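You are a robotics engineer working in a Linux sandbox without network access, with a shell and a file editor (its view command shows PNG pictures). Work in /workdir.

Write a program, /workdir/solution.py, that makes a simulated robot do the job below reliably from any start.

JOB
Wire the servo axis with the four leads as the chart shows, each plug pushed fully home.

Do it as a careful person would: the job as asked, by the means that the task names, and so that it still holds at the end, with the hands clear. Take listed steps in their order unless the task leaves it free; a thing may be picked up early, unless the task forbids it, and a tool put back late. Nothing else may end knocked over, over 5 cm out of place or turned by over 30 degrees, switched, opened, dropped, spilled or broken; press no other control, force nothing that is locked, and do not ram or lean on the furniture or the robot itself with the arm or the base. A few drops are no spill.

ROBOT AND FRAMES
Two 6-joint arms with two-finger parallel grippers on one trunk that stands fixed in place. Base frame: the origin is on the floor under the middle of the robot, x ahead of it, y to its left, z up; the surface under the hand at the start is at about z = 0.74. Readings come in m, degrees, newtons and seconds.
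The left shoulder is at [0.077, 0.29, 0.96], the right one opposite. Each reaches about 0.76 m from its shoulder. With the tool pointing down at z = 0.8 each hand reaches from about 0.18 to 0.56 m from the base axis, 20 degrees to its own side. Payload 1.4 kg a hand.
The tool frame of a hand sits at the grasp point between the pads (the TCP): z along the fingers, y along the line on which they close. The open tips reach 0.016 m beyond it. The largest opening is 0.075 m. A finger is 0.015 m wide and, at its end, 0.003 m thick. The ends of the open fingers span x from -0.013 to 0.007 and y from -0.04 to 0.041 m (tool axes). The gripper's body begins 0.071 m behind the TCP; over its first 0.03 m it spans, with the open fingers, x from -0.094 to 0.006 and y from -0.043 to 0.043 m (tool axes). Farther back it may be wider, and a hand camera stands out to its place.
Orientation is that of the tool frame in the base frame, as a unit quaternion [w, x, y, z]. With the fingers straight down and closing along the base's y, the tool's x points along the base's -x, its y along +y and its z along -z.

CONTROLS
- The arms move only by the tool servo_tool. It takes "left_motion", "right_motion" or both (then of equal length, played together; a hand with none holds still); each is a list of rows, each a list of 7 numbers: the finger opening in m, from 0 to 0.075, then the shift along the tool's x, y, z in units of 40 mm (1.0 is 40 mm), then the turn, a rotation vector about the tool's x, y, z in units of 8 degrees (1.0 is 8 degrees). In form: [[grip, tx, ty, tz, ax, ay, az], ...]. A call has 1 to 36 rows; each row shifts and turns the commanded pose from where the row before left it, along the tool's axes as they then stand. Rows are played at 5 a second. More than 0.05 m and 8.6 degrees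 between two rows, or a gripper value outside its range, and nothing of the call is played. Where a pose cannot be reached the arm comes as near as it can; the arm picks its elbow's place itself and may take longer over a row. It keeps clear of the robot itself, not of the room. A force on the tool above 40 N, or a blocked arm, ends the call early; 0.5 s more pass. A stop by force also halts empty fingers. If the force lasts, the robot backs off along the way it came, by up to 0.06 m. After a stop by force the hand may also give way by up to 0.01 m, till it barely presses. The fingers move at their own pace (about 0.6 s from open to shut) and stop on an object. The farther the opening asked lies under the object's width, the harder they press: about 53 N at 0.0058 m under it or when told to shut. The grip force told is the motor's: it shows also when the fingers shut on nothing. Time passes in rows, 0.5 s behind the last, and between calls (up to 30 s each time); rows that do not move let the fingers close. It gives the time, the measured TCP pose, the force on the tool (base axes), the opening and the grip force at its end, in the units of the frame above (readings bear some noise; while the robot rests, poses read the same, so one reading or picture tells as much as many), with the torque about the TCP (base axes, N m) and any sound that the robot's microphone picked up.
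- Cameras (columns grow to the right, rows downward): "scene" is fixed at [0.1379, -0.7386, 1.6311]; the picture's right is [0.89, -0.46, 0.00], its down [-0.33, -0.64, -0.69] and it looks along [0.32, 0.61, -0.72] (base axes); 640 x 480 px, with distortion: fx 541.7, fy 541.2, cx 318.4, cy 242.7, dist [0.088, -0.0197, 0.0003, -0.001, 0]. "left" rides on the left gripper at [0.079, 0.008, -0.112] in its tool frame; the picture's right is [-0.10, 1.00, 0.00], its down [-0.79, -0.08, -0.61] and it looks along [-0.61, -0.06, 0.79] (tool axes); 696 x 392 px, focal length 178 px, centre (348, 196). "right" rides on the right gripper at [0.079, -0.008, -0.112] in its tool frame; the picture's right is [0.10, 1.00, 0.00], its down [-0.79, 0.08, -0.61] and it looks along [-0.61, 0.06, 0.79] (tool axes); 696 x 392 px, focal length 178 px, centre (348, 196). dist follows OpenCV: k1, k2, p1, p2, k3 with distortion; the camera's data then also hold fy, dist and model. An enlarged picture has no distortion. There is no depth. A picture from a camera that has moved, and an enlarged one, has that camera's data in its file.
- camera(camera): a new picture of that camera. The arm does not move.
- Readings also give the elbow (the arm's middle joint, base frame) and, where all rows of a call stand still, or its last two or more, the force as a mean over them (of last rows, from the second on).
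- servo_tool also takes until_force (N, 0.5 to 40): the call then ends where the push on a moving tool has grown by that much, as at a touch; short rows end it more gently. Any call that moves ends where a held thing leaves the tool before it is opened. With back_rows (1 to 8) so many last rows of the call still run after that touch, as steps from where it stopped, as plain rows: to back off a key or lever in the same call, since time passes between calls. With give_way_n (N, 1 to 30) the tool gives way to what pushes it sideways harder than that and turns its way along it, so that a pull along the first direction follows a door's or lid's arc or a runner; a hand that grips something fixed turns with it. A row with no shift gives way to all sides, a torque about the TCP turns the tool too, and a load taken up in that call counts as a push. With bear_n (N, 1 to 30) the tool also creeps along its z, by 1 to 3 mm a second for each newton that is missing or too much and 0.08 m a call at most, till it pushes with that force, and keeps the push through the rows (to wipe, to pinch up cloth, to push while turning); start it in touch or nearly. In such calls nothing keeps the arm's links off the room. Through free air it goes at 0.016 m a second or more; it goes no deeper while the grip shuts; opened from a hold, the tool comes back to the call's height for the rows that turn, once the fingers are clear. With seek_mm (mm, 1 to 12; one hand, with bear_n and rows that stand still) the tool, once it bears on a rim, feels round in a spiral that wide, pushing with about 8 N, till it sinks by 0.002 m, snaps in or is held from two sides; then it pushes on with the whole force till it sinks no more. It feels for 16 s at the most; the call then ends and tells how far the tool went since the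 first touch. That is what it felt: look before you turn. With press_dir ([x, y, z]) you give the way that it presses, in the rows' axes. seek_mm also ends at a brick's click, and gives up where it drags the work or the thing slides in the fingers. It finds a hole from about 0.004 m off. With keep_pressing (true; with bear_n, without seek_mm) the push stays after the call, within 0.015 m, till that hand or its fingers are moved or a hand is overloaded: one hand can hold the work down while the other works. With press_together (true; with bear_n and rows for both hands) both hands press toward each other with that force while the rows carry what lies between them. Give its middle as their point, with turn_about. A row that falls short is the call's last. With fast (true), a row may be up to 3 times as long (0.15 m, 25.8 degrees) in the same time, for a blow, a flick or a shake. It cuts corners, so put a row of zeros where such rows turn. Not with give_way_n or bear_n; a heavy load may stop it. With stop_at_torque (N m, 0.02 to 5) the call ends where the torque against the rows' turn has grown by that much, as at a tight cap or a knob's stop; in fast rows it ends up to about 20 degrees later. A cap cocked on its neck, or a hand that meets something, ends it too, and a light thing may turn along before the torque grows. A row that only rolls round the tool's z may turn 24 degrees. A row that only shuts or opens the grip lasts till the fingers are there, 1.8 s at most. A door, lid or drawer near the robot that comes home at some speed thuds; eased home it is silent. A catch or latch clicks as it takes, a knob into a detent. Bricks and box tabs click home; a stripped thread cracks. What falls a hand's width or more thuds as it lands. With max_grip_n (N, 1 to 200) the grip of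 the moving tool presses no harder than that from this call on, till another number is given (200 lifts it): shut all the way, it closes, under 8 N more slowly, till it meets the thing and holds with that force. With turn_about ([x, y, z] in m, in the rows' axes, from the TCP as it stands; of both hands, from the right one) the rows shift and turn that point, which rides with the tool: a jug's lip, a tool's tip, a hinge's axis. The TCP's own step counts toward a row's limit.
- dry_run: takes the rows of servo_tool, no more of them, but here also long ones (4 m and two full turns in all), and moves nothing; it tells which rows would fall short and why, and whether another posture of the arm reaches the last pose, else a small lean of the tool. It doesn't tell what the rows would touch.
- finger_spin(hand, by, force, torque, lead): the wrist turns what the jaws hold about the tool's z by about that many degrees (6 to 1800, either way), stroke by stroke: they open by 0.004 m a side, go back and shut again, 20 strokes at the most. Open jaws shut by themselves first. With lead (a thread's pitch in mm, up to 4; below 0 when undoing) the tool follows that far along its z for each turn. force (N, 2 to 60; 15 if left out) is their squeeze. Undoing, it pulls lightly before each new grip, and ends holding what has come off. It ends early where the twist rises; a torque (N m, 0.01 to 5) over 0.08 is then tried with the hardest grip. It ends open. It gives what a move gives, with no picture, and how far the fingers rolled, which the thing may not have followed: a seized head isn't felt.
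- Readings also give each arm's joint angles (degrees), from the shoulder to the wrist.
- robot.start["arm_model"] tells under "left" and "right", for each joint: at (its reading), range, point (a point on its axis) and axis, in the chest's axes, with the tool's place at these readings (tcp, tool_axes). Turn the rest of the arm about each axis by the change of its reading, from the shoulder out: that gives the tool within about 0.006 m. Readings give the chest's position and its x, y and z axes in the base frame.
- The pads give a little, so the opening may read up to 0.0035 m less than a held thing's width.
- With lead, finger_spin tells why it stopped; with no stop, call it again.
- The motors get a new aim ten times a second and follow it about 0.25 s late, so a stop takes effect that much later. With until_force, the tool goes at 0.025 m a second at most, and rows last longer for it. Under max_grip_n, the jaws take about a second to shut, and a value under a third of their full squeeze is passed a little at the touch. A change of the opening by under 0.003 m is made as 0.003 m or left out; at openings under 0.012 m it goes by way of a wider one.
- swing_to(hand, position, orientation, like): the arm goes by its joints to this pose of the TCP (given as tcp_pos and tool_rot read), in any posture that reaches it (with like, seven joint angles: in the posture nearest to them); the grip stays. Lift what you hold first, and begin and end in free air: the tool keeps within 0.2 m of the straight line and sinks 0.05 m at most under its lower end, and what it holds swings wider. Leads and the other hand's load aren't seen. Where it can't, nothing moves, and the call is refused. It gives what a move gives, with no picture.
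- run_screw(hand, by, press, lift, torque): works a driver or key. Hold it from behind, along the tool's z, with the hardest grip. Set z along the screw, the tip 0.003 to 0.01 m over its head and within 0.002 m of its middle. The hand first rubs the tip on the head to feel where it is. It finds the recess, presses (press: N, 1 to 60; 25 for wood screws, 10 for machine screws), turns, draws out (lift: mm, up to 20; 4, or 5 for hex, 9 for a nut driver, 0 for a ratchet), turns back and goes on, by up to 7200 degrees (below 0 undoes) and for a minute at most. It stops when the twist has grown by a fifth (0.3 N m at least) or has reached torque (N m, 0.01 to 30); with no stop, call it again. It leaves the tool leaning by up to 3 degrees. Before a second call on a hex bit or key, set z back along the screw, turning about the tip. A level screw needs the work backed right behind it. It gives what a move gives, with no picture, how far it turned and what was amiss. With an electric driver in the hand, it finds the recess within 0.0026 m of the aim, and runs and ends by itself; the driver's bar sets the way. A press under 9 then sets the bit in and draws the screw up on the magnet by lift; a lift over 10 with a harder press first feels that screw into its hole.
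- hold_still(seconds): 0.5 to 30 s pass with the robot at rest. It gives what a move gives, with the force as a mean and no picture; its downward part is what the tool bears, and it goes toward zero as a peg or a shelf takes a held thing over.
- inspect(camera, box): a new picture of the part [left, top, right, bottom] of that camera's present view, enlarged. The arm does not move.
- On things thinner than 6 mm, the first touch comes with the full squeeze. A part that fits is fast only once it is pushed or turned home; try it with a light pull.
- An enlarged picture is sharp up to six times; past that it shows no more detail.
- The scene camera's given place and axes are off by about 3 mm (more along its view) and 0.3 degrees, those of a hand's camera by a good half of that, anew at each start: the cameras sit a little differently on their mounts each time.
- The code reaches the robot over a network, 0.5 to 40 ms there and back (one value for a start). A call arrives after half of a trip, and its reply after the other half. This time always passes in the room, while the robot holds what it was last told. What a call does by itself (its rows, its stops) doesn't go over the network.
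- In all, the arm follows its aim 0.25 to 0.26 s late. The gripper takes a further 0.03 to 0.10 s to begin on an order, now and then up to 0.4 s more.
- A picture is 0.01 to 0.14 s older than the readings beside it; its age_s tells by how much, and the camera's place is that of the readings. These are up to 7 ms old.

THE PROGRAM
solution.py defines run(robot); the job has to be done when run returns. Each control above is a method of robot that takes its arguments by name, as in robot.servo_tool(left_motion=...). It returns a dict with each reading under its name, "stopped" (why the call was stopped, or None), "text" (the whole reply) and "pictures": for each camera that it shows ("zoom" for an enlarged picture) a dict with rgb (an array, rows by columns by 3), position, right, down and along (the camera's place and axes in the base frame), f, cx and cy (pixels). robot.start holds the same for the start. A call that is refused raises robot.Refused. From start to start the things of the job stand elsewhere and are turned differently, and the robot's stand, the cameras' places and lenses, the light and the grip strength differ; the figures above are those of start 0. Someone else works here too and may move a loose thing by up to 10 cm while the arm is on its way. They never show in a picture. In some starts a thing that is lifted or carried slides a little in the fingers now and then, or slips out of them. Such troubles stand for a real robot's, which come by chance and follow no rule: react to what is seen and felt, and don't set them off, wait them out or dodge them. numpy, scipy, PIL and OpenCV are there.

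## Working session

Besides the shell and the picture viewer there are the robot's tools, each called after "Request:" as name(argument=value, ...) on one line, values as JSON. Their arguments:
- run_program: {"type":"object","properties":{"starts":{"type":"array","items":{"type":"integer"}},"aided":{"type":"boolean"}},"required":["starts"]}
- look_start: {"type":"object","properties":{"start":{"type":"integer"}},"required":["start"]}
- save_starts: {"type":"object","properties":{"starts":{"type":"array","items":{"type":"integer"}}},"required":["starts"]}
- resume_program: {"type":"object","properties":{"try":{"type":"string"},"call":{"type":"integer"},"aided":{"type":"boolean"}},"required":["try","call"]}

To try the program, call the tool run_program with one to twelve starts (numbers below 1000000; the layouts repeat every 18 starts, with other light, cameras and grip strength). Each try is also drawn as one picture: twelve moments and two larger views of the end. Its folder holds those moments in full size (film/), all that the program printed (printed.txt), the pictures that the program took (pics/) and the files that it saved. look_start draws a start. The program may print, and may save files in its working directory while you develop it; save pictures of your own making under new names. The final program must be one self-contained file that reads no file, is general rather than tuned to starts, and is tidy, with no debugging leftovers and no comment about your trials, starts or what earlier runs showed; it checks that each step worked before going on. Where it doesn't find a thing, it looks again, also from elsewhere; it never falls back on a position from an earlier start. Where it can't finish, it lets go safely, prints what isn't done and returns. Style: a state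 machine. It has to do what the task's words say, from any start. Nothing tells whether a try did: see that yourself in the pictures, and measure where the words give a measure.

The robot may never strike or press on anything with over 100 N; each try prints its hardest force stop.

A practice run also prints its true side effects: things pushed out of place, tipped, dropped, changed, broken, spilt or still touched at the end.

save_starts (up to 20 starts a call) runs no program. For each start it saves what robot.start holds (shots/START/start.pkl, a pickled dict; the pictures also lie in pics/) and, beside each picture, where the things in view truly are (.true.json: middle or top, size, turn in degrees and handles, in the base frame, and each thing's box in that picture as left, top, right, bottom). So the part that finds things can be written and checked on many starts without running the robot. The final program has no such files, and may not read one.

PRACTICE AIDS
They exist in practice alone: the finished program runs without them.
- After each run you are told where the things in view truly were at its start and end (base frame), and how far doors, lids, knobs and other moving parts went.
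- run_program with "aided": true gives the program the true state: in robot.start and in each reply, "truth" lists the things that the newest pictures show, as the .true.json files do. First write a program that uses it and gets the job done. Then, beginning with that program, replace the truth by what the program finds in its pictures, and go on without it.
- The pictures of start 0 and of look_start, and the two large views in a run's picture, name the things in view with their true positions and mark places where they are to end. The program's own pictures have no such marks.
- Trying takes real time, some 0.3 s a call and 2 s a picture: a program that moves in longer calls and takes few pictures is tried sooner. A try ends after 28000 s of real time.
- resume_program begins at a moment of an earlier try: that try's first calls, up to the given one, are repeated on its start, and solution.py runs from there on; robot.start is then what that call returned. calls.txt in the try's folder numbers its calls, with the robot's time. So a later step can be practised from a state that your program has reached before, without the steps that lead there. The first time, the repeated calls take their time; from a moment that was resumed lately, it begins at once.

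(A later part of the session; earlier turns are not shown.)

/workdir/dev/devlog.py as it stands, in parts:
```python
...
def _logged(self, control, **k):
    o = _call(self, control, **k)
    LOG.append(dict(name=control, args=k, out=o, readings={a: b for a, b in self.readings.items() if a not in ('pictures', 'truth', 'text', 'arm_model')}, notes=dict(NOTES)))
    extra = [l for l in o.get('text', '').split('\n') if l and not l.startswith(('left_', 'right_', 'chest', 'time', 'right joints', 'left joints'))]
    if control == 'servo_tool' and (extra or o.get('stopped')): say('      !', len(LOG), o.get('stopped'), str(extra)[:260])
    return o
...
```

```bash
cd /workdir; cat src/30_panel.py src/40_plug.py
```

```text
# ---------------------------------------------------------------- the devices' front panel
# The four fronts lie in one plane. Its frame has x into the devices, y to the left and z up,
# with the origin in the drive's middle socket. The tables below are in millimetres.

SOCKET_HEIGHT = 45 * MM
# left edge, right edge, grey of the front, grey of its lettering
FRONTS = ((308, 234, 85, 200), (220, 126, 175, 40), (112, -112, 68, 205), (-126, -210, 48, 215))
# left edge, right edge, depth, height of the top
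CASES = ((308, 234, 112, 35), (220, 126, 102, 35), (112, -112, 122, 35), (102, -102, 116, 45), (-126, -210, 135, 42))
ROW_MIDDLE, ROW_HALF = 49 * MM, 259 * MM
OPENINGS = {"red": (18.0, 9.9), "green": (13.7, 9.9), "yellow": (17.0, 7.3), "orange": (13.7, 13.7)}
SOCKETS = {
    "supply OUT": (271, "red"),
    "controller PC": (195, "green"),
    "controller NET": (151, "green"),
    "drive 24 V": (86, "red"),
    "drive IN": (43, "green"),
    "drive OUT": (0, "green"),
    "drive ENC": (-43, "yellow"),
    "drive MOTOR": (-86, "orange"),
    "motor ENC": (-146, "yellow"),
    "motor MOTOR": (-190, "orange"),
}
# word, left end, right end, height of its middle, height of its letters
WORDS = (
    ("OUT", 282.3, 259.4, 21.2, 7.7), ("PC", 201.9, 187.9, 21.2, 7.7), ("NET", 161.7, 139.9, 21.2, 7.7),
    ("24 V", 97.4, 74.7, 21.2, 7.7), ("IN", 47.9, 38.2, 21.1, 7.7), ("OUT", 11.3, -11.6, 21.2, 7.7),
    ("ENC", -32, -54.2, 21.2, 7.7), ("MOTOR", -68.2, -104.3, 21.1, 7),
    ("ENC", -135, -157.3, 21.2, 7.7), ("MOTOR", -172.2, -208.3, 21.1, 7),
    ("POWER", 303.5, 273, -28.6, 5.8), ("SUPPLY", 270.2, 238.2, -28.7, 5.8),
    ("CONTROLLER", 214.7, 131.3, -28.7, 8.3), ("AXIS", 46.3, 9, -28.8, 11.4),
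    ("DRIVE", 2.7, -45.7, -28.8, 11.4), ("SERVO", -130.2, -165, -28.8, 7),
    ("MOTOR", -168.9, -205.6, -28.8, 7),
)
# the typeface: where a letter's ink begins and ends, and how far the next letter begins
LETTERS = {
    "A": (5, 142, 148), "C": (8, 140, 148), "D": (14, 139, 148), "E": (14, 129, 137), "I": (14, 43, 57),
    "L": (14, 119, 125), "M": (14, 157, 171), "N": (14, 134, 148), "O": (8, 151, 159), "P": (14, 130, 137),
    "R": (14, 144, 148), "S": (6, 129, 137), "T": (2, 123, 125), "U": (12, 135, 148), "V": (1, 135, 137),
    "W": (0, 193, 193), "X": (2, 135, 137), "Y": (3, 133, 137), "2": (7, 106, 114), "4": (3, 113, 114),
    " ": (0, 0, 57),
}
KERNING = {"TO": -4, "LY": -19, "RV": -4}


def blue_patches(view):
    """The pixels of the picture's largest blue patches."""
    hue, saturation, value = cv2.split(cv2.cvtColor(view.rgb, cv2.COLOR_RGB2HSV))
    blue = ((np.abs(hue - 218) < 28) & (saturation > 0.3) & (value > 25)).astype(np.uint8)
    _, labels, stats, _ = cv2.connectedComponentsWithStats(blue)
    return [np.argwhere(labels == label)[:, ::-1] for label in 1 + np.argsort(-stats[1:, cv2.CC_STAT_AREA])[:4]]


class Panel:
    """A drawing of the fronts, and the search for it in pictures."""

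    LEFT, TOP, WIDTH, HEIGHT, FINE = 330, 45, 560, 100, 10

    def __init__(self):
        self.drawing = np.full((self.HEIGHT * self.FINE, self.WIDTH * self.FINE), 60, np.float32)
        self.words, self.marks, self.scaled = [], [], {}
        for left, right, grey, _ in FRONTS:
            self.patch(left, right, 0, 80)[:] = grey
        for word in WORDS:
            self.write(*word)
        for place, colour in SOCKETS.values():
            self.outline(place, colour)

    def patch(self, left, right, middle, height):
        x0, x1, y0, y1 = (int(round(self.FINE * v)) for v in (
            self.LEFT - left, self.LEFT - right, self.TOP - middle - height / 2, self.TOP - middle + height / 2))
        return self.drawing[y0:y1, x0:x1]

    def write(self, word, left, right, middle, height):
        font = ImageFont.load_default(100)
        ink = next(front[3] for front in FRONTS if front[0] > left > front[1])
        starts = np.cumsum([0] + [LETTERS[a][2] + KERNING.get(a + b, 0) for a, b in zip(word, word[1:])])
        spans = starts[:, None] + np.array([LETTERS[letter][:2] for letter in word])
        spans = np.interp(spans, (spans[0, 0], spans[-1, 1]), (left, right))
        self.words.append(((left + right) / 2, middle, left - right + 3, height + 4))
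        for letter, (begin, end) in zip(word, spans):
            if letter == " ":
                continue
            image = Image.new("L", (160, 160))
            ImageDraw.Draw(image).text((20, 20), letter, 255, font, stroke_width=3)
            patch = self.patch(begin, end, middle, height)
            cover = cv2.resize(np.array(image.crop(image.getbbox()), np.float32) / 255, patch.shape[::-1],
                               interpolation=cv2.INTER_AREA)
            patch += cover * (ink - patch)
            self.marks.append(((begin + end) / 2, middle, max(begin - end + 2, 7), height + 3))

    def outline(self, place, colour):
        width, height = OPENINGS[colour]
        patch = self.patch(place + 12, place - 12, 0, 24)
        z, y = np.abs(np.indices(patch.shape) + 0.5 - 12 * self.FINE) / self.FINE
        beyond = np.hypot(y, z) - width / 2 if colour == "orange" else np.maximum(y - width / 2, z - height / 2)
        patch += np.clip(0.5 + (0.33 - beyond) * self.FINE, 0, 1) * (min(150, 260 - 0.8 * patch.max()) - patch)
        patch += np.clip(0.5 - (0.33 + beyond) * self.FINE, 0, 1) * (42 - patch)
        self.marks.append((place, 0, width + 3, height + 3))

    def match(self, view, frame, boxes, reach, fine, least):
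        """Find each box of the drawing within reach mm of where the frame puts it.

        Gives the boxes' middles on the panel, their pixels in the picture and their likeness.
        """
        if fine not in self.scaled:
            size = (int(self.WIDTH * fine), int(self.HEIGHT * fine))
            self.scaled[fine] = cv2.GaussianBlur(cv2.resize(self.drawing, size, interpolation=cv2.INTER_AREA),
                                                 (0, 0), 0.7)
        points, pixels, scores = [], [], []
        ry, rz = np.ceil(np.broadcast_to(reach, 2) * fine).astype(int)
        for y, z, width, height in boxes:
            corners = np.array([(0, y + a * width / 2, z + b * height / 2) for a in (-1, 1) for b in (-1, 1)]) * MM
            if not view.holds(view.pixels(frame, corners), -min(ry, rz) / 2).all():
                continue
            x0, x1 = (int(round((self.LEFT - y + a * width / 2) * fine)) for a in (-1, 1))
            y0, y1 = (int(round((self.TOP - z + a * height / 2) * fine)) for a in (-1, 1))
            ys, zs = np.meshgrid(self.LEFT - (np.arange(x0 - ry, x1 + ry) + 0.5) / fine,
                                 self.TOP - (np.arange(y0 - rz, y1 + rz) + 0.5) / fine)
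            flat = sample(view.grey, view.pixels(frame, np.stack([0 * ys, ys, zs], -1) * MM))
            score = cv2.matchTemplate(cv2.GaussianBlur(flat, (0, 0), 0.6), self.scaled[fine][y0:y1, x0:x1],
                                      cv2.TM_CCOEFF_NORMED)
            _, best, _, (a, b) = cv2.minMaxLoc(score)
            if best < least or not (0 < a < 2 * ry and 0 < b < 2 * rz):
                continue
            shift = np.array([0, a - ry + peak_shift(*score[b, a - 1:a + 2]),
                              b - rz + peak_shift(*score[b - 1:b + 2, a])]) / fine
            points.append(np.array([0, y, z]) * MM)
            pixels.append(view.pixels(frame, points[-1] - shift * MM))
            scores.append(best)
        return np.reshape(points, (-1, 3)), np.reshape(pixels, (-1, 2)), np.array(scores)

    @staticmethod
    def adjust(view, frame, points, pixels, scores, scale, prior):
        normals = np.tile(np.eye(2), (len(points), 1))
        weights = np.repeat(scores ** 4 * np.where(points[:, 2] == 0, 4.0, 1.0), 2)
        for widen in (6, 2.5, 1):
            frame, miss = fit_pose(view, frame, np.repeat(points, 2, 0), np.repeat(pixels, 2, 0), normals,
                                   weights, scale * widen, prior)
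        return frame, np.hypot(*miss.reshape(-1, 2).T) < 3 * scale

    def locate(self, view, guess, reach, doubt):
        """The panel's pose in the view and the points on it that bear this out; None if not found.

        reach is how many mm the guess may be off along the panel, doubt how many degrees it may be turned.
        """
        axis = inverse(guess) @ np.r_[view.ray(view.size / 2), 0]
        eye = inverse(guess)[:3, 3]
        aim = np.array([0, np.clip(eye[1] - eye[0] * axis[1] / max(axis[0], 0.3), -0.2, 0.3), 0])
        sharpness = view.f * MM / carry(guess, aim)[2]
        centred = guess @ pose(aim)
        prior = (centred, spread_of(np.max(reach) + 3, doubt))
        fine = float(np.clip(np.round(2 * sharpness) / 2, 1.5, 4))
        stages = [(self.marks, 3.0, fine, 0.7, 0.35), (self.marks, 1.2, fine, 0.75, 0.15)]
        if np.max(reach) > 3:
            stages[:0] = [(self.words, reach, 1.0, 0.6, 1.5), (self.words, 6.0, 1.5, 0.6, 0.7)]
        frame, backed = centred, None
        for boxes, search, scale, least, noise in stages:
            points, pixels, scores = self.match(view, frame @ pose(-aim), boxes, search, scale, least)
            if len(points) == 0:
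                continue
            frame, good = self.adjust(view, frame, points - aim, pixels, scores, max(noise * sharpness, 0.25), prior)
            backed = points[good]
        if backed is None or len(backed) < 6:
            return None
        return frame @ pose(-aim), backed

    def discover(self, view):
        """Like locate, but with no guess: it starts from the long blue front of the drive."""
        best = None
        for pixels in blue_patches(view)[:2]:
            middle = np.median(view.on_level(pixels, TABLE_Z + 0.04)[:, :2], axis=0)
            if not 0.2 < middle[0] < 0.8:
                continue
            for heading in np.arange(-32, 33, 8) * DEG:
                guess = pose([*middle, TABLE_Z + SOCKET_HEIGHT], level(heading))
                found = self.locate(view, inverse(view.camera) @ guess, (45, 25), 6)
                if found and (best is None or len(found[1]) > len(best[1])):
                    best = found
        return best and self.locate(view, best[0], 3, 5)


# ---------------------------------------------------------------- the plugs
# A plug's frame has x along its nose, y across its width and z up, with the origin in the
# shoulder that lies against the panel once it is home. Sizes are in millimetres.

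def box(begin, end, width, height, rounding=0.0):
    corners = np.array([(x, a * (width / 2 - rounding), b * (height / 2 - rounding))
                        for x in (begin + rounding, end - rounding) for a in (-1, 1) for b in (-1, 1)])
    if rounding:
        octant = np.array([(a, b, 4 - a - b) for a in range(5) for b in range(5 - a)], float)
        octant *= rounding / np.linalg.norm(octant, axis=1, keepdims=True)
        corners = np.concatenate([corner + octant * np.sign(corner - corners.mean(0)) for corner in corners])
    return corners * MM


def lathe(*rings):
    """A round part from its rings, each as its place along x and its diameter."""
    around = np.linspace(0, 2 * np.pi, 32, endpoint=False)
    return np.concatenate([np.c_[np.full(32, x), d / 2 * np.cos(around), d / 2 * np.sin(around)]
                           for x, d in rings]) * MM


class Part:
    """A convex piece of a plug; look is "colour", "black" or "plain"."""

    def __init__(self, points, look):
        self.points, self.look = points, look
        self.planes = np.unique(ConvexHull(points).equations.round(6), axis=0)

    def hides(self, eye, points, grown):
        """Which points the part, grown by that much, hides from the eye."""
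        start = self.planes[:, :3] @ eye + self.planes[:, 3] - grown
        rate = (points - eye) @ self.planes[:, :3].T
        with np.errstate(divide="ignore", invalid="ignore"):
            crossing = -start / rate
        enters = np.where(rate < 0, crossing, 0).max(axis=1)
        leaves = np.where(rate > 0, crossing, 1).min(axis=1)
        return enters < leaves


class Kind:
    """The shape and colour of one lead's plugs."""

    def __init__(self, name, hues, tint, body, nose, *trim, is_round=False):
        self.name, self.hues, self.tint, self.is_round = name, hues, np.array(tint, np.float32), is_round
        self.width, self.height = np.ptp(body.points[:, 1:], axis=0)
        self.length, self.nose = -body.points[:, 0].min(), nose.points[:, 0].max()
        self.middle = np.array([-self.length / 2, 0, 0])
        rear = -self.length / MM
        self.parts = [body, nose, Part(lathe((rear, 8.2), (rear - 10.2, 5.6)), "black"), *trim]
        self.corners = box(rear, self.nose / MM, self.width / MM, self.height / MM)
        self.cable = Part(lathe((rear - 10.2, 4), (rear - 22, 4)), "colour")

    def mask(self, view):
        """Where the picture has this lead's colour."""
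        hue, saturation, value = cv2.split(cv2.cvtColor(view.rgb, cv2.COLOR_RGB2HSV))
        low, high = self.hues
        vivid = (saturation > np.interp(value, (215, 245), (0.45, 0.22))) & (saturation * value > 22)
        coloured = ((hue - low) % 360 < high - low) & vivid
        return cv2.morphologyEx(coloured.astype(np.uint8), cv2.MORPH_CLOSE, np.ones((3, 3)))


KINDS = {kind.name: kind for kind in (
    Kind("red", (-20, 11), (1, -0.5, -0.5),
         Part(box(-28, 0, 22, 16, 2), "colour"), Part(box(0, 9.5, 16, 8.3), "colour")),
    Kind("green", (100, 165), (-0.6, 1, -0.4),
         Part(box(-28, 0, 15, 15, 2), "colour"), Part(box(0, 12.5, 12, 8.2), "plain")),
    Kind("yellow", (39, 68), (0.5, 0.5, -1),
         Part(box(-32, 0, 26, 15, 2), "colour"), Part(box(0, 8.5, 15, 5.7), "plain")),
    Kind("orange", (12, 38), (1, -0.2, -0.8),
         Part(lathe((-34, 14), (-23.8, 20), (-8.8, 20)), "colour"), Part(lathe((0, 11.8), (11.5, 11.8)), "plain"),
         Part(lathe((-8.8, 20.2), (-0.4, 20.2)), "plain"), is_round=True),
)}


def outline_points(view, frame, kind):
    """Points on the visible outlines of a plug's parts, their outward normals in the picture, and their parts."""
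    eye = inverse(frame)[:3, 3]
    points, normals, owners = [], [], []
    for index, part in enumerate(kind.parts):
        pixels = view.pixels(frame, part.points)
        ring = cv2.convexHull(pixels.astype(np.float32), returnPoints=False).ravel()
        after = np.roll(ring, -1)
        edges = pixels[after] - pixels[ring]
        lengths = np.maximum(np.hypot(*edges.T), 1e-9)
        ends = np.cumsum(lengths)
        stations = np.arange(0.5, ends[-1], max(2.0, view.f / np.linalg.norm(eye) * 0.7 * MM))
        on = np.searchsorted(ends, stations)
        share = ((ends[on] - stations) / lengths[on])[:, None]
        found = share * part.points[ring[on]] + (1 - share) * part.points[after[on]]
        outward = edges[on][:, ::-1] * (1, -1) / lengths[on, None]
        outward *= np.sign(np.sum(outward * (pixels[ring[on]] - pixels.mean(0)), axis=1))[:, None]
        nearer = found + 0.6 * MM * (eye - found) / np.linalg.norm(eye)
        free = np.ones(len(found), bool)
        for other in kind.parts:
            if other is not part:
                free &= ~other.hides(eye, nearer, 0.1 * MM)
        points.append(found[free])
        normals.append(outward[free])
        owners.append(np.full(free.sum(), index))
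    return np.concatenate(points), np.concatenate(normals), np.concatenate(owners)


def find_edges(view, frame, kind, reach):
    """Look across the plug's outline for the picture's edges, up to reach pixels to either side.

    Gives the outline's points, normals and parts, the edges' pixels and how clear each edge is (0 to 1).
    """
    points, normals, owners = outline_points(view, frame, kind)
    pixels = view.pixels(frame, points)
    inside = view.holds(pixels, 3)
    points, normals, owners, pixels = points[inside], normals[inside], owners[inside], pixels[inside]
    if len(points) == 0:
        return points, normals, owners, pixels, np.zeros(0)
    steps = np.arange(-int(reach) - 4, int(reach) + 5)
    lines = pixels[:, None] + steps[:, None] * normals[:, None]
    along = (normals[:, ::-1] * (1, -1))[:, None]
    rgb = sum(sample(view.rgb, lines + side * along) for side in (-1, 0, 1)) / 3
    rgb = cv2.GaussianBlur(rgb, (5, 1), 0.9)
    outer, inner = rgb[:, 3:-1] + rgb[:, 4:], rgb[:, 1:-3] + rgb[:, :-4]
    total = (outer + inner).mean(axis=2) + 40
    tinted = (inner - outer) @ kind.tint / total
    darker = (outer - inner).max(axis=2) / total * (inner.max(axis=2) < 1.1 * inner.min(axis=2) + 60)
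    changed = np.abs((outer - inner).mean(axis=2)) / total
    looks = np.array([part.look for part in kind.parts])[owners][:, None]
    strength = np.where(looks == "colour", tinted, np.where(looks == "black", darker, changed))
    offsets = steps[2:-2]
    peaks = (strength[:, 1:-1] >= strength[:, :-2]) & (strength[:, 1:-1] >= strength[:, 2:])
    best = 1 + np.argmax(peaks * strength[:, 1:-1] / (1 + (offsets[1:-1] / reach) ** 2), axis=1)
    rows = np.arange(len(points))
    height = strength[rows, best]
    found = offsets[best] + peak_shift(strength[rows, best - 1], height, strength[rows, best + 1])
    clear = np.clip((height - 0.03) / 0.15, 0, 1) * peaks[rows, best - 1]
    return points, normals, owners, pixels + found[:, None] * normals, clear


def track_plug(view, frame, kind, prior, reach):
    """Fit the plug to the picture from a pose that is up to reach metres off.

    Gives the pose, and for the body and the nose the share of its visible outline that lies on an edge.
    """
    sharpness = view.f / frame[2, 3]
    last = max(1.5, 0.5 * MM * sharpness)
    for search in np.r_[np.geomspace(max(reach * sharpness, last), last, 5), last]:
        points, normals, owners, targets, clear = find_edges(view, frame, kind, search)
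        if np.sum(owners == 0) < 8:
            return frame, 0.0, 0.0
        plain = np.array([part.look == "plain" for part in kind.parts])[owners]
        weights = clear * np.where(plain, 0.5 if search < 1.5 * MM * sharpness else 0.1, 1.0) / 4
        frame, miss = fit_pose(view, frame, points, targets, normals, weights, max(search / 4, 0.5), prior)
    borne = np.clip(3 * clear, 0, 1) * (np.abs(miss) < last)
    return frame, borne[owners == 0].mean(), (borne[owners == 1].sum() + 4) / (np.sum(owners == 1) + 8)


def hull_of(pixels):
    """The centre and area of the pixels' convex hull."""
    moments = cv2.moments(cv2.convexHull(pixels.astype(np.float32)))
    area = max(moments["m00"], 1.0)
    return np.array([moments["m10"], moments["m01"]]) / area, area


class Blob:
    """A patch of a lead's colour that is thick enough to be a plug, and the fitting of a plug to it."""

    def __init__(self, view, kind, coloured, patch):
        self.view, self.kind = view, kind
        self.pixel, self.area = hull_of(np.argwhere(patch)[:, ::-1])
        brightness = view.rgb.max(axis=2)
        dark = brightness < 0.4 * np.percentile(brightness[patch], 70)
        own = (coloured > 0) & ~dark
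        self.gains = {"colour": 2.0 * own - 1 - dark, "black": 2.0 * dark - 1 - own, "plain": -1.0 * own}

    def likeness(self, frame):
        """How well the plug's parts and its cable cover pixels of their own look; about 1 at best."""
        view, parts = self.view, self.kind.parts + [self.kind.cable]
        hulls = [cv2.convexHull(view.pixels(frame, part.points).astype(np.float32))[:, 0] for part in parts]
        low = np.clip(np.floor(np.concatenate(hulls).min(axis=0)), 0, view.size - 1).astype(int)
        high = np.clip(np.ceil(np.concatenate(hulls).max(axis=0)) + 1, low + 1, view.size).astype(int)
        labels = np.full((high - low)[::-1], 255, np.uint8)
        eye = inverse(frame)[:3, 3]
        for index in np.argsort([-abs(eye[0] - part.points[:, 0].mean()) for part in parts]):
            cv2.fillConvexPoly(labels, np.round(8 * (hulls[index] - low)).astype(np.int32), int(index), shift=3)
        window = np.s_[low[1]:high[1], low[0]:high[0]]
        return sum(self.gains[part.look][window][labels == index].sum() * (1 if index < 2 else 1.5)
                   for index, part in enumerate(parts)) / self.area

    def guess(self, axes, distance):
        """The plug's pose in the view if it has these axes there and is about that far from the camera."""
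        ray = self.view.ray(self.pixel)
        frame = pose(ray * distance / np.linalg.norm(ray), axes) @ pose(-self.kind.middle)
        points = np.concatenate([part.points for part in self.kind.parts if part.look == "colour"])
        centre, area = hull_of(self.view.pixels(frame, points))
        middle = carry(frame, self.kind.middle)
        frame[:3, 3] += (ray - self.view.ray(centre)) * middle[2]
        frame[:3, 3] += middle * (np.clip(np.sqrt(area / self.area), 0.92, 1.05) - 1)
        return frame

    def fit(self, guesses, spread, tries=3):
        """The best of the fits from the likeliest guesses, as its score, pose in the view and support."""
        fits = []
        for guess in sorted(guesses, key=self.likeness, reverse=True)[:tries]:
            frame, body, nose = track_plug(self.view, guess, self.kind, (guess, spread), 5 * MM)
            fits.append((self.likeness(frame) + body + 0.4 * nose, frame, body))
        return max(fits, key=lambda fit: fit[0])


def inside_by(mask):
    return cv2.distanceTransform(mask.astype(np.uint8), cv2.DIST_L2, 5)


def find_blobs(view, kind, depth):
    """The blobs of that kind's colour, given about how far along the view's axis each pixel's plug would be."""
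    coloured, pixel_size = kind.mask(view), depth / view.f
    if not coloured.any():
        return []
    enclosed = inside_by(inside_by(coloured == 0) * pixel_size < 4.5 * MM) * pixel_size > 4.5 * MM
    sleeve = enclosed & (view.rgb.max(axis=2) < 0.5 * np.median(view.rgb[coloured > 0].max(axis=1)))
    thickness = inside_by((coloured > 0) | sleeve) * pixel_size
    count, labels = cv2.connectedComponents((thickness > 0.3 * kind.height).astype(np.uint8))
    cores = [core for core in (labels == label for label in range(1, count))
             if 0.36 * kind.height < thickness[core].max() < 25 * MM]
    return [Blob(view, kind, coloured, (thickness > 0) & (inside_by(~core) * pixel_size < 0.4 * kind.height))
            for core in cores]


def blobs_on_table(view, kind):
    """The blobs that may be plugs on the table, each with its place in the base frame."""
    spots = view.on_level(np.indices(view.grey.shape)[::-1].transpose(1, 2, 0), TABLE_Z + kind.height / 2)
    on_table = (np.abs(spots[..., 0] - 0.52) < 0.34) & (np.abs(spots[..., 1]) < 0.8)
    blobs = find_blobs(view, kind, (spots - view.camera[:3, 3]) @ view.camera[:3, 2] * on_table)
    return [(blob, view.on_level(blob.pixel, TABLE_Z + kind.height / 2)) for blob in blobs]


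def lying_plug(blob, place, expected=None):
    """The pose in the base frame of the plug that makes the blob, or None if none fits.

    An expected pose is tried first. Most plugs lie flat, so other attitudes have to fit clearly better.
    """
    camera, kind = blob.view.camera, blob.kind
    distance = np.linalg.norm(place - camera[:3, 3])

    def all_round(pitches, rolls):
        return [level(*np.radians([heading, pitch, roll])) for heading in range(0, 360, 15) for pitch in pitches
                for roll in rolls if roll == 0 or not kind.is_round]

    rounds = [(all_round([0], [0]), 0.0), (all_round([0], [90]), 0.06),
              (all_round([-25, 0, 25], [0, 35, 90, -35]), 0.12)]
    if expected is not None:
        rounds.insert(0, ([level(heading * DEG) @ expected[:3, :3] for heading in (-8, 0, 8)], -0.15))
    best, frame, support = 1.5, None, 0.0
    for attitudes, handicap in rounds:
        if attitudes and not (handicap > 0.1 and support > 0.9):
            fit = blob.fit([blob.guess(camera[:3, :3].T @ axes, distance) for axes in attitudes], spread_of(8, 10))
            if fit[0] - handicap > best:
                best, frame, support = fit[0] - handicap, camera @ fit[1], fit[2]
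    return frame


def held_plug(view, kind, expected):
    """The pose in the view of the plug between the fingers, which may have slid from the expected one."""
    spread = spread_of(4, (2, 8, 2))
    frame, support, _ = track_plug(view, expected, kind, (expected, spread), 4 * MM)
    if support > 0.8:
        return frame
    middle = carry(expected, kind.middle)
    for blob in find_blobs(view, kind, middle[2]):
        guesses = [blob.guess(expected[:3, :3] @ level(0, pitch * DEG), np.linalg.norm(middle))
                   for pitch in range(-60, 61, 10)]
        _, fitted, borne = blob.fit(guesses, spread)
        if borne > support and np.linalg.norm(carry(fitted, kind.middle) - middle) < 25 * MM:
            frame, support = fitted, borne
    return frame if support > 0.6 else None


def upright(plug, kind):
    """The plug's frame, rolled by quarter turns so that z points up, and whether the plug lies on its side."""
    roll = np.arctan2(plug[2, 1], plug[2, 2])
    if kind.is_round:
        return plug @ pose(axes=level(0, 0, -roll)), False
    quarters = round(roll / (90 * DEG))
    return plug @ pose(axes=level(0, 0, -quarters * 90 * DEG)), quarters % 2 == 1
```

```bash
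cd /workdir; cat src/0*.py src/42_chart.py src/45_room.py src/60_plan.py; cat dev/lib.py dev/build.sh
```

```text
# ---------------------------------------------------------------- the chart
# Its frame has y to the left and z up the leaning sheet, with the origin in the middle of the
# bottom edge. The drive is drawn as a blue field, and a wire leaves each used socket downward.

CHART_LEAN = 28 * DEG
CHART_FIELD = np.array([(0, 58, 201), (0, -119, 201), (0, -119, 129), (0, 58, 129)]) * MM
CHART_SOCKETS = dict(zip(SOCKETS, np.array([175, 124, 87, 43, 7, -29, -64, -100, -143, -185]) * MM))


def find_chart(view):
    """The chart's pose in the base frame and the sockets that it gives each lead, or None."""
    def frame_of(values):
        return pose([*values[:2], TABLE_Z], level(values[2], -CHART_LEAN))

    for pixels in blue_patches(view):
        ring = cv2.convexHull(pixels.astype(np.float32))
        corners = cv2.approxPolyDP(ring, 0.025 * cv2.arcLength(ring, True), True)[:, 0]
        if len(corners) != 4 or not view.holds(corners, 2).all():
            continue
        spots = view.on_level(corners, TABLE_Z + 0.145)
        start = [*spots[:, :2].mean(axis=0), 0]
        fits = [least_squares(lambda values: (view.pixels(inverse(view.camera) @ frame_of(values), CHART_FIELD)
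                                              - np.roll(corners[::way], shift, 0)).ravel(), start, max_nfev=20)
                for way in (1, -1) for shift in range(4)]
        fit = min(fits, key=lambda fit: fit.cost)
        if np.abs(fit.fun).max() < 0.015 * cv2.arcLength(ring, True) and abs(fit.x[2]) < 45 * DEG:
            wiring = read_chart(view, frame_of(fit.x))
            return wiring and (frame_of(fit.x), wiring)
    return None


def read_chart(view, chart):
    """For each lead, the two fitting sockets under which the chart has most of its colour."""
    strip = np.stack(np.meshgrid(0, np.arange(-14, 15), np.arange(112, 124)), -1)[:, 0] * MM
    wiring = {}
    for name, kind in KINDS.items():
        tints = {socket: np.max(sample(view.rgb @ kind.tint, view.pixels(
            inverse(view.camera) @ chart, strip + [0, CHART_SOCKETS[socket], 0])).mean(axis=1))
            for socket, (_, colour) in SOCKETS.items() if colour == name}
        ranked = sorted(tints, key=tints.get, reverse=True)
        if len(ranked) > 2 and tints[ranked[1]] < tints[ranked[2]] + 15:
            return None
        wiring[name] = ranked[:2]
    return wiring


# ---------------------------------------------------------------- the room

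def hand_balls(opening):
    """The gripper and its camera as balls in the tool frame; the radii allow for the pose's errors."""
    balls = [(x, y, z, 0) for x in np.linspace(-94, 6, 5) for y in (-43, -20, 20, 43) for z in (-62, -101)]
    balls += [(-44, 0, -130, 30), (20, 0, -122, 10), (50, 0, -122, 10), (88, -8, -124, 18), (88, 8, -124, 18)]
    for z in (16, 8, 0, -10, -20, -33, -47, -60):
        front, thickness = np.interp(z, (-47, 16), (-94, -6)), np.interp(z, (-55, 16), (24, 3))
        balls += [(x, side * (opening / 2 / MM + y), z, 0) for x in np.linspace(front, 6.5, 2 + int(-front // 25))
                  for y in (0, thickness) for side in (-1, 1)]
    balls = np.array(balls) * MM
    return balls[:, :3], balls[:, 3] + 1.5 * MM + 0.04 * np.linalg.norm(balls[:, :3] - [0, 0, 0.016], axis=1)


class Room:
    """The table, and the boxes that the hands keep clear of."""

    def __init__(self):
        self.boxes, self.hands = {}, {}
        self.put("robot's deck", np.eye(4), (-0.3, -0.6, 0.5), (0.15, 0.6, 0.88))
        self.put("robot's trunk", np.eye(4), (-0.3, -0.4, 0.5), (0.12, 0.4, 1.7))

    def put(self, name, frame, low, high):
        self.boxes[name] = inverse(frame), np.add(high, low) / 2, np.subtract(high, low) / 2

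    def drop(self, prefix):
        self.boxes = {name: value for name, value in self.boxes.items() if not name.startswith(prefix)}

    def distances(self, points):
        """How far each point is outside the nearest box."""
        frames, middles, halves = (np.array(values) for values in zip(*self.boxes.values()))
        local = points @ frames[:, :3, :3].transpose(0, 2, 1) + (frames[:, :3, 3] - middles)[:, None]
        beyond = np.abs(local) - halves[:, None]
        return np.min(np.linalg.norm(np.maximum(beyond, 0), axis=2) + np.minimum(beyond.max(axis=2), 0), axis=0)

    def clearance(self, tool, opening, load=()):
        """How far the hand and the points that it carries are from the boxes, and the hand from the table."""
        if opening not in self.hands:
            self.hands[opening] = hand_balls(opening)
        centres, radii = self.hands[opening]
        points = carry(tool, centres)
        above = np.where(centres[:, 2] > -0.025, 1.0, points[:, 2] - TABLE_Z)
        least = np.min(np.minimum(self.distances(points), above) - radii)
        return min(least, self.distances(carry(tool, load)).min() - 3 * MM) if len(load) else least

    def wrist_clearance(self, kinematics, angles):
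        joints = kinematics.forward(angles)[1]
        return self.distances(np.r_[joints[3:], [0.7 * joints[3] + 0.3 * joints[2]]]).min() - 0.055

    def hides(self, eye, point):
        return self.distances(np.linspace(eye, point, 80)[:-2]).min() < 0


# ---------------------------------------------------------------- planning

TRAVEL_Z = TABLE_Z + 0.1
HOVER = 0.035


def freedom(room, arm, target, opening):
    """How much room the arm has at the pose: above 1 is ample, under 0 it cannot be there."""
    clear = room.clearance(target, opening)
    angles = arm.kinematics.posture(target) if clear > 0 else None
    if angles is None:
        return -1.0
    return min(min(clear, room.wrist_clearance(arm.kinematics, angles)) / (8 * MM),
               (arm.kinematics.margin(angles) - 3 * DEG) / (8 * DEG))


def route(room, arm, goal, load=(), lowest=TRAVEL_Z, pace=0.035):
    """Poses, one a row, that take the hand clear of everything to the goal; None if there are none."""
    kinematics, start = arm.kinematics, arm.aim
    least = min(8 * MM, *(room.clearance(end, arm.span, load) - 2 * MM for end in (start, goal)))
    margin = min(2 * DEG, kinematics.margin(arm.posture) - 0.5 * DEG)

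    def passable(poses):
        angles = arm.posture
        for target in poses:
            angles = kinematics.solve(target, angles)
            if (angles is None or kinematics.margin(angles) < margin or room.clearance(target, arm.span, load) < least
                    or room.wrist_clearance(kinematics, angles) < min(least, 0)):
                return False
        return True

    def lifted(frame, height, drawn_in):
        rise = max(height - frame[2, 3], 0)
        toward = (kinematics.points[0] - frame[:3, 3]) * (1, 1, 0)
        return pose(drawn_in * rise * toward / np.linalg.norm(toward)) @ raised(frame, rise)

    def swing(first, second):
        ends = [kinematics.posture(end) for end in (first, second)]
        if ends[0] is None or ends[1] is None:
            return None
        count = 2 + int(np.abs(ends[1] - ends[0]).max() / (3 * DEG))
        return [kinematics.forward(angles)[0] for angles in np.linspace(*ends, count)]

    for height in lowest + np.array([0, 0.04, 0.08, 0.14]):
        for drawn_in in (0, 0.6):
            first, second = lifted(start, height, drawn_in), lifted(goal, height, drawn_in)
            poses = line(start, first, first, second, second, goal, pace=pace)
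            if passable(poses):
                return poses
            between = swing(first, second)
            if between and passable(poses := line(start, first, *between, second, goal, pace=pace)):
                return poses
    return None


class Grasp:
    """A way to take a plug by its sides. Tilted far enough toward the nose, the hand can plug it in."""

    TILTS = (46, 42, 25, 10, -5, -20)

    def __init__(self, kind, on_side, tilt, lean=0, yaw=0, backward=False, play=18):
        self.kind, self.on_side, self.manner = kind, on_side, (tilt, lean, yaw, backward, play)
        self.width, height = (kind.height, kind.width) if on_side else (kind.width, kind.height)
        self.direct = tilt > 40 and not backward and not on_side
        self.cost = 3 * (not self.direct) + backward + abs(lean) / 20 + abs(yaw) / 25 + (18 - play) / 10
        self.cost += (46 - tilt) / 15 if self.direct else abs(tilt - 10) / 60
        tilt, lean, yaw = np.radians([tilt, lean, yaw])
        self.opening = round(self.width + (play + 24 * abs(np.sin(yaw)) + 10 * abs(np.sin(lean))) * MM, 3)
        tip = [-19.5 * MM if self.direct else -kind.length / 2, 0,
               (2.5 + 6 * abs(np.sin(tilt))) * MM + self.opening / 2.5 * abs(np.sin(lean)) - height / 2]
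        self.tool, self.held = (
            pose(tip, tool_axes(yaw * share + np.pi * backward, tilt, lean * share)) @ pose([0, 0, -0.016])
            for share in (1, 0))

    @classmethod
    def all(cls, kind, on_side):
        return sorted((cls(kind, on_side, tilt, lean, yaw, backward, play)
                       for tilt in cls.TILTS for lean in (0, -12, 12, -24, 24) for yaw in (0, -14, 14, -28, 28)
                       for backward in (False, True) for play in (18, 10)), key=lambda grasp: grasp.cost)


def best_grasp(room, arm, plug, grasps):
    """Of the grasps, sorted by cost, the one that is cheapest when a lack of room is counted in too."""
    best = (np.inf, None)
    for grasp in grasps:
        if grasp.cost >= best[0]:
            break
        tool = plug @ grasp.tool
        free = freedom(room, arm, tool, grasp.opening)
        if free > 0:
            free = min(free, freedom(room, arm, raised(tool, HOVER), grasp.opening), 1)
        if free > 0 and grasp.cost + 2 * (1 - free) < best[0]:
            best = (grasp.cost + 2 * (1 - free), grasp)
    return best


def vantage(room, arm, point, distance, headings):
    """Tool poses from which the hand's camera sees the point from above, past the fingers."""
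    sight = arm.mount @ pose(distance * np.array([0, -np.sin(22 * DEG), np.cos(22 * DEG)]))
    for heading in headings:
        for tilt in np.radians([15, 30, 45]):
            axes = tool_axes(heading, tilt)
            target = pose(point - axes @ sight[:3, 3], axes)
            if freedom(room, arm, target, 0.0) > 0.5 and not room.hides((target @ arm.mount)[:3, 3], point):
                yield target
                break
import pickle,time,sys,glob,json,os
for _f in sorted(glob.glob('/workdir/src/[1-4]*.py')): exec(compile(open(_f).read(),_f,'exec'))
np.set_printoptions(precision=2,suppress=True,linewidth=200)
sys.path.insert(0,'/workdir/dev')
from mont import mont
def draw_plug(view,frame,kind,im=None,up=1):
    if im is None: im=cv2.resize(view.rgb.clip(0,255).astype(np.uint8),None,fx=up,fy=up,interpolation=cv2.INTER_CUBIC)
    p,n,o=outline_points(view,frame,kind)
    for u,k in zip((view.pixels(frame,p)+.5)*up-.5,o): cv2.circle(im,tuple((u*16).round().astype(int).tolist()),14,[(0,255,255),(255,0,255),(0,80,255),(0,255,0)][k],-1,cv2.LINE_AA,4)
    return im
def loadpic(p):
    c={k:np.array(v) if isinstance(v,list) else v for k,v in json.load(open(p+'.json')).items()}
    c['rgb']=np.array(Image.open(p+'.png').convert('RGB')); return c
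def true_frame(t):
    k=KINDS[t['name'].split()[0]];R=level((t['yaw']+90)*DEG,(90-t['tilt'])*DEG)
    return pose(np.array(t['centre'])+R@[(k.length-k.nose)/2,0,0],R)
def loadrun(d):
    L=pickle.load(open(d+'/log.pkl','rb'))
    files=[f for f in sorted(glob.glob(d+'/pics/*.png')) if not f.split('/')[-1].startswith('000_')]
    pics=[p for e in L['log'] for p in (e['out'].get('pictures') or {}).values()]
    assert len(files)==len(pics),(len(files),len(pics))
    class Lazy(dict):
        def __getitem__(s,k):
            return np.array(Image.open(s['file']).convert('RGB')) if k=='rgb' else dict.__getitem__(s,k)
    i=0
    for e in L['log']:
        for k,p in (e['out'].get('pictures') or {}).items():
            e['pic']=Lazy(p,file=files[i]);i+=1
    return L['start'],L['log']
def all_truth(start,log):
    out={}
    for e in [start]+[x['out'] for x in log]:
        for t in e.get('truth',[]):
            if 'lead' not in t['name']: out[t['name'],tuple(round(c,2) for c in t['centre'])]=t
    return list(out.values())
def tool_of(r,side):
    w,x,y,z=r[side+'_tool_rot']; return pose(r[side+'_tcp_pos'],Rotation.from_quat([x,y,z,w]).as_matrix())
def show(T): return f"{T[:3,3]*1000} {turn_vector(T)/DEG}"
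def view_of(e):
    v=View(e['pic'],e.get('balance',np.ones(3)))
    if 'camera' in e: v.camera=e['camera']
    return v
def hpr(F): return np.array([heading_of(F),np.arcsin(F[2,0]),np.arctan2(F[2,1],F[2,2])])/DEG
#!/bin/bash
# usage: dev/build.sh  (final)   |   dev/build.sh dev [patch.py]  (with logging)
cd /workdir
if [ -n "$1" ]; then shift; cat src/[0-9]*.py dev/devlog.py "$@" > solution.py; else cat src/[0-9]*.py > solution.py; fi
python3 -m py_compile solution.py && rm -rf __pycache__cat: 'src/0*.py': No such file or directory
```

```bash
cd /workdir; head -130 runs/020_start10/trace.txt | cut -c1-230
```

```text
SURVEY  call 0 t=0 real=0
   no go [330.  80. 930.] [170. -45. 180.]
   no go [330. 200. 930.] [155. -45. 180.]
   sighting 80 [480.7 -30.9 785. ] [-0.2  0.   0. ] [0.  0.  0.  0.  0.1 0. ]
   sighting 49 [479.3 -30.  785. ] [-0.1  0.   0. ] [0.1 0.1 0.1 0.1 0.  0.3]
   sighting 55 [477.7 -28.9 785. ] [0. 0. 0.] [0.1 0.8 0.3 0.2 0.1 0.1]
   sighting 80 [477.6 -29.  785. ] [-0.  0.  0.] [0.3 0.9 0.3 0.3 0.2 0.3]
   sighting 62 [477.8 -28.9 785. ] [0. 0. 0.] [0.2 0.  0.2 0.3 0.2 0.2]
   sighting 52 [477.5 -28.4 785. ] [0. 0. 0.] [0.4 0.8 0.3 0.2 0.3 0.4]
   sighting 62 [477.6 -28.5 785. ] [0. 0. 0.] [0.3 0.5 0.7 0.2 0.3 0.1]
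   chart ('[698.  127.5 740. ] [-11.1 -28.    0. ]', ['drive IN', 'controller NET'])
   no go [330. -80. 930.] [-170.  -45.  180.]
   no go [ 330. -200.  930.] [-155.  -45.  180.]
   sighting 82 [476.6 -29.6 785. ] [-0.2  0.   0. ] [0.  0.  0.  0.1 0.1 0.1]
   sighting 49 [481.2 -24.1 785. ] [0.6 0.  0. ] [0.1 0.  0.2 0.  0.  0.4]
   sighting 60 [478.5 -27.8 785. ] [0.2 0.  0. ] [0.  1.3 0.2 0.4 0.3 0.4]
   sighting 78 [478.6 -28.  785. ] [0.2 0.  0. ] [0.6 1.  0.1 0.3 0.2 0.2]
   sighting 67 [478.5 -28.  785. ] [0.2 0.  0. ] [0.3 0.4 0.3 0.2 0.  0.3]
   sighting 54 [478.1 -28.7 785. ] [0.1 0.  0. ] [0.4 1.2 0.5 0.1 0.1 0.7]
   sighting 58 [478.3 -28.6 785. ] [0.2 0.  0. ] [0.  0.8 0.6 0.3 0.2 0.1]
CHOOSE  call 34 t=70 real=46
FIND motor ENC call 34 t=70 real=46
   plug 37 [ 397.1 -341.2  749.8] [-77.9   0.3   1.4] true [(array([ 393., -342.,  747.]), -78.0, 90)]
   plug 38 [ 484.8 -323.   748.5] [-77.8   1.1   1. ] true [(array([ 481., -324.,  747.]), -78.0, 90)]
   grasp (46, 0, 0, False, 18) False true [(array([ 393., -342.,  747.]), -78.0, 90), (array([ 481., -324.,  747.]), -78.0, 90)]
REACH motor ENC call 38 t=75 real=50
   plug 40 [ 395.6 -340.4  747.5] [-78.7  -0.1  -0.8] true [(array([ 393., -342.,  747.]), -78.0, 90)]
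GRIP motor ENC call 44 t=84 real=55
   held 47 True tip [-21.8   0.5  -2. ] tilt/yaw/lean [45.1 -0.3 -0.2] w 0.0248
DRAW_OUT motor ENC call 47 t=87 real=58
CARRY_OVER motor ENC call 48 t=89 real=61
ALIGN motor ENC call 49 t=94 real=67
   held 50 True tip [-22.7   0.2  -1.6] tilt/yaw/lean [44.4  0.3 -0.1] w 0.0248
   mouth 51 [-22.9   0.3   2. ] [-0.6  0.7 -0.2] true [array([ 430., -175.,  787.])]
   mouth 57 [-1.8  1.5 -0.1] [0.2 0.1 0.1] true [array([ 451., -174.,  785.])]
   mouth 62 [-3.3 -1.5 -0.4] [-0.4  0.  -0. ] true [array([ 450., -176.,  785.])]
   mouth 67 [-2.8 -0.6  0.1] [-0.1 -0.1 -0.1] true [array([ 450., -176.,  785.])]
PUSH motor ENC call 67 t=107 real=81
   press (8,) -0.1
   mouth 71 [1.1 1.2 2.8] [ 0.4  0.2 -0. ] true [array([ 454., -174.,  788.])]
   press (20,) -2.2
   mouth 74 [-1.1  0.8  1.6] [ 0.3 -0.1  0. ] true [array([ 452., -174.,  787.])]
   SETBACK not home
BACK_OFF motor ENC call 74 t=117 real=91
ALIGN motor ENC call 75 t=118 real=92
   held 76 True tip [-23.3   0.3  -1.4] tilt/yaw/lean [44.2  0.7  0. ] w 0.0248
   mouth 77 [-15.6  -0.8   2.1] [-0.2  0.1 -0.3] true [array([ 437., -176.,  787.])]
   mouth 80 [-3.4  1.6  0.3] [ 0.1  0.5 -0. ] true [array([ 449., -173.,  785.])]
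   mouth 85 [-3.6 -0.1 -0.8] [-0.  -0.2  0. ] true [array([ 449., -175.,  784.])]
   mouth 89 [-2.8  0.2 -0. ] [ 0.4  0.1 -0.2] true [array([ 450., -175.,  785.])]
PUSH motor ENC call 89 t=127 real=103
   press (8,) 0.3
   mouth 93 [0.9 0.1 1. ] [ 0.2  0.2 -0.2] true [array([ 454., -175.,  786.])]
   press (20,) 5.6
   held 97 True tip [-22.6   0.3  -1. ] tilt/yaw/lean [49.7  0.8  0. ] w 0.0248
   mouth 97 [ 5.6 -0.4  0. ] [-0.  -4.7 -0.5] true [array([ 458., -175.,  787.])]
   press (25,) 0.7
   mouth 100 [ 6.4 -0.4  0.1] [-0.  -5.  -0.3] true [array([ 459., -175.,  787.])]
      ! 101 stopped in row 12 (right hand): the arm was blocked; the commanded pose is now the measured one ['stops so far: 1', 'stopped in row 12 (right hand): the arm was blocked; the commanded pose is now the measured one']
   press (28,) 0.2
      ! 102 None ['stops so far: 1']
   mouth 103 [ 7.  -0.3  0.5] [ 0.  -5.8 -0.1] true [array([ 460., -175.,  788.])]
   SETBACK not home
BACK_OFF motor ENC call 103 t=145 real=121
      ! 104 None ['stops so far: 1']
ALIGN motor ENC call 104 t=146 real=123
   held 105 True tip [-22.4   0.3  -0.7] tilt/yaw/lean [51.8  0.8  0.3] w 0.0248
   mouth 106 [ 6.4 -0.5 -0. ] [-0.4 -5.1  0.4] true [array([ 459., -175.,  787.])]
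      ! 107 None ['stops so far: 1']
      ! 108 None ['stops so far: 1']
      ! 109 None ['stops so far: 1']
      ! 110 None ['stops so far: 1']
      ! 111 None ['stops so far: 1']
   held 113 True tip [-22.2   0.3  -0.3] tilt/yaw/lean [55.3  1.2  0.4] w 0.0248
   mouth 113 [-4.2  0.8 -1.5] [ 0.  -3.6 -0.2] true [array([ 449., -174.,  785.])]
      ! 114 None ['stops so far: 1']
      ! 115 None ['stops so far: 1']
      ! 116 None ['stops so far: 1']
      ! 117 None ['stops so far: 1']
   mouth 118 [-2.3  0.3  0. ] [-0.   0.1 -0.1] true [array([ 451., -175.,  785.])]
PUSH motor ENC call 118 t=156 real=135
      ! 119 None ['stops so far: 1']
      ! 120 None ['stops so far: 1']
   press (8,) 1.7
      ! 121 None ['stops so far: 1']
   mouth 122 [ 1.2  2.  -0.8] [-0.1 -0.  -0.1] true [array([ 454., -173.,  784.])]
      ! 123 None ['stops so far: 1']
   press (20,) 0.9
      ! 124 None ['stops so far: 1']
   mouth 125 [ 1.6  2.1 -0.2] [ 0.1  0.2 -0. ] true [array([ 455., -173.,  785.])]
      ! 126 None ['stops so far: 1']
   press (25,) 0.8
      ! 127 None ['stops so far: 1']
   mouth 128 [ 2.4  0.5 -0.4] [0.1 0.  0.1] true [array([ 455., -174.,  785.])]
      ! 129 None ['stops so far: 1']
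   press (28,) 3.0
      ! 130 None ['stops so far: 1']
   mouth 131 [ 6.3 -0.7  0.1] [-0.3  0.3 -0.2] true [array([ 459., -176.,  785.])]
   SETBACK not home
BACK_OFF motor ENC call 131 t=176 real=154
      ! 132 None ['stops so far: 1']
ALIGN motor ENC call 132 t=177 real=156
   held 133 True tip [-20.2   0.6  -0.4] tilt/yaw/lean [55.8  0.3  0.5] w 0.0248
   mouth 134 [-13.9  -0.5  -3.7] [ 0.8 -1.1 -0.4] true [array([ 441., -176.,  782.])]
      ! 135 None ['stops so far: 1']
      ! 136 None ['stops so far: 1']
      ! 137 None ['stops so far: 1']
      ! 138 None ['stops so far: 1']
      ! 139 None ['stops so far: 1']
   mouth 140 [-3.   1.1  0.2] [0.1 0.2 0.1] true [array([ 452., -174.,  785.])]
      ! 141 None ['stops so far: 1']
      ! 142 None ['stops so far: 1']
      ! 143 None ['stops so far: 1']
      ! 144 None ['stops so far: 1']
   mouth 145 [-3.7  0.7 -0.6] [ 0.1  0.  -0. ] true [array([ 451., -174.,  784.])]
      ! 146 None ['stops so far: 1']
      ! 147 None ['stops so far: 1']
      ! 148 None ['stops so far: 1']
      ! 149 None ['stops so far: 1']
   mouth 150 [-2.2 -0.9  0.4] [-0.2  0.3  0.1] true [array([ 453., -176.,  785.])]
      ! 151 None ['stops so far: 1']
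      ! 152 None ['stops so far: 1']
      ! 153 None ['stops so far: 1']
      ! 154 None ['stops so far: 1']
   mouth 155 [-2.8 -0.5  0.4] [-0.1 -0.1  0. ] true [array([ 452., -175.,  785.])]
PUSH motor ENC call 155 t=194 real=173
      ! 156 None ['stops so far: 1']
      ! 157 None ['stops so far: 1']
   press (8,) 0.3
      ! 158 None ['stops so far: 1']
```

```bash
cd /workdir; sed -i "s/if l and not l.startswith(('left_'/if l and not l.startswith(('stops so far', 'left_'/" dev/devlog.py; for r in runs/020_start10 runs/020_start0; do echo $r; grep -v "None \['stops so far: [0-9]*'\]" $r/trace.txt | grep -E "heard|snap|SETBACK|press|^(FIND|RELEASE|PUT|LET)|stopped" | sed -e 's/; the commanded pose.*//' -e 's/ call .*//' | cut -c1-120 | tr '\n' '|' | sed -e 's/   */ /g' -e 's/FIND/\nFIND/g'; echo; done
```

```text
runs/020_start10

FIND motor ENC| press (8,) -0.1| press (20,) -2.2| SETBACK not home| press (8,) 0.3| press (20,) 5.6| press (25,) 0.7| ! 101 stopped in row 12 (right hand): the arm was blocked| press (28,) 0.2| SETBACK not home| press (8,) 1.7| press (20,) 0.9| press (25,) 0.8| press (28,) 3.0| SETBACK not home| press (8,) 0.3| press (20,) 0.2| SETBACK not home| press (8,) -1.2| press (20,) 0.7| press (25,) 3.8| press (28,) 0.9| SETBACK not home|PUT_DOWN motor ENC|LET_GO motor ENC|
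FIND drive ENC| SETBACK wrong width|LET_GO drive ENC|
FIND drive ENC| press (8,) -0.8| press (20,) -1.1| SETBACK not home| press (8,) 3.3| press (20,) -0.1| press (25,) -0.6| press (28,) 0.3| SETBACK not home| press (8,) 0.3| press (20,) -1.5| SETBACK not home| press (8,) -0.3| press (20,) -0.9| SETBACK not home|PUT_DOWN drive ENC|LET_GO drive ENC|
FIND motor MOTOR| press (8,) 1.3| press (20,) 3.9| press (25,) 0.2| ! 385 stopped in row 11 (right hand): the arm was blocked| press (28,) -0.3| SETBACK not home| press (8,) -0.3| press (20,) -0.0| SETBACK not home| press (8,) 1.5| press (20,) 2.8| press (25,) 0.2| press (28,) 0.4| SETBACK not home| SETBACK plug lost|LET_GO motor MOTOR|
FIND motor MOTOR| SETBACK wrong width|
FIND drive MOTOR| SETBACK fingers did not get down|
FIND drive MOTOR| SETBACK fingers did not get down|
FIND drive MOTOR| SETBACK plug gone|
FIND drive MOTOR| SETBACK plug gone|
FIND drive MOTOR| SETBACK plug gone|
FIND controller NET| press (8,) 0.5| press (20,) -0.3| SETBACK not home| press (8,) 1.2| press (20,) 2.7| press (25,) 2.6| SETBACK mouth lost| SETBACK plug lost|LET_GO controller NET|
FIND controller NET| SETBACK plug lost|LET_GO controller NET|
FIND controller NET| SETBACK fingers did not get down|
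FIND drive IN| SETBACK no grasp any more|
FIND drive IN| SETBACK plug gone|
FIND drive IN| SETBACK plug gone|
FIND drive IN| SETBACK plug gone|
FIND drive IN| SETBACK plug gone|
FIND supply OUT| press (8,) -0.7| press (20,) 3.4| press (25,) 2.7| ! 690 stopped in row 11 (left hand): the arm was blocked| press (28,) -1.0| SETBACK not home| press (8,) -0.1| press (20,) 0.7| press (25,) 0.6| press (28,) 3.2| SETBACK mouth lost| press (8,) 1.4| press (20,) 2.2| press (25,) 0.7| press (28,) 2.3| SETBACK not home| press (8,) 0.5| press (20,) 2.9| press (25,) 0.3| press (28,) 0.4| SETBACK not home| press (8,) -1.0| press (20,) 0.9| SETBACK not home|PUT_DOWN supply OUT|LET_GO supply OUT|
FIND drive 24 V| SETBACK wrong width|LET_GO drive 24 V|
FIND drive 24 V| press (8,) -1.0| press (20,) 0.3| press (25,) 0.4| press (28,) -0.9| SETBACK not home| press (8,) 1.0| press (20,) 0.4| press (25,) -1.3| press (28,) 6.3| SETBACK not home| press (8,) -2.1| press (20,) 0.5| SETBACK not home| press (8,) 2.0| press (20,) 6.4| press (25,) 1.5| press (28,) 0.7| SETBACK not home|PUT_DOWN drive 24 V|LET_GO drive 24 V|
runs/020_start0

FIND motor ENC| press (8,) 0.9| press (20,) 2.4| press (25,) 3.5| ! 75 stopped in row 11 (right hand): the arm was blocked| press (28,) -0.7|RELEASE motor ENC|
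FIND drive ENC| SETBACK wrong width|LET_GO drive ENC|
FIND drive ENC| SETBACK no grasp|
FIND drive ENC| SETBACK no grasp|
FIND drive ENC| SETBACK no grasp|
FIND drive ENC| SETBACK no grasp|
FIND motor MOTOR| SETBACK plug gone|
FIND motor MOTOR|PUT_DOWN motor MOTOR|LET_GO motor MOTOR|
FIND motor MOTOR| SETBACK plug slid|PUT_DOWN motor MOTOR|LET_GO motor MOTOR|
FIND motor MOTOR| SETBACK plug slid|PUT_DOWN motor MOTOR|LET_GO motor MOTOR|
FIND motor MOTOR| SETBACK not in hand|LET_GO motor MOTOR|
FIND motor MOTOR| SETBACK plug slid|PUT_DOWN motor MOTOR|LET_GO motor MOTOR|
FIND drive MOTOR| press (8,) 1.2| press (20,) 1.9| press (25,) 3.8| press (28,) -0.5| SETBACK not home| press (8,) 0.4| press (20,) 2.4| press (25,) 0.5| press (28,) 0.1| SETBACK not home| press (8,) 2.1| press (20,) 2.7| press (25,) 0.3| press (28,) 0.8| SETBACK not home| press (8,) -0.9| press (20,) -0.4| SETBACK not home| press (8,) -0.2| press (20,) -0.0| SETBACK not home|PUT_DOWN drive MOTOR|LET_GO drive MOTOR|
FIND controller NET| SETBACK mouth not seen| SETBACK mouth not seen| SETBACK mouth not seen| SETBACK plug lost|LET_GO controller NET|
FIND controller NET| SETBACK not in hand|PUT_DOWN controller NET|LET_GO controller NET|
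FIND drive IN| SETBACK not in hand|LET_GO drive IN|
FIND drive IN| SETBACK fingers did not get down|
FIND drive IN| SETBACK fingers did not get down|
FIND drive IN| SETBACK wrong width|LET_GO drive IN|
FIND drive IN| SETBACK plug gone|
FIND supply OUT| SETBACK plug gone|
FIND supply OUT| SETBACK plug gone|
FIND supply OUT| SETBACK plug gone|
FIND supply OUT| SETBACK plug gone|
FIND supply OUT| SETBACK plug gone|
FIND drive 24 V| SETBACK plug gone|
FIND drive 24 V| SETBACK plug gone|
FIND drive 24 V| SETBACK plug gone|
FIND drive 24 V| SETBACK plug gone|
FIND drive 24 V| SETBACK plug gone|
```

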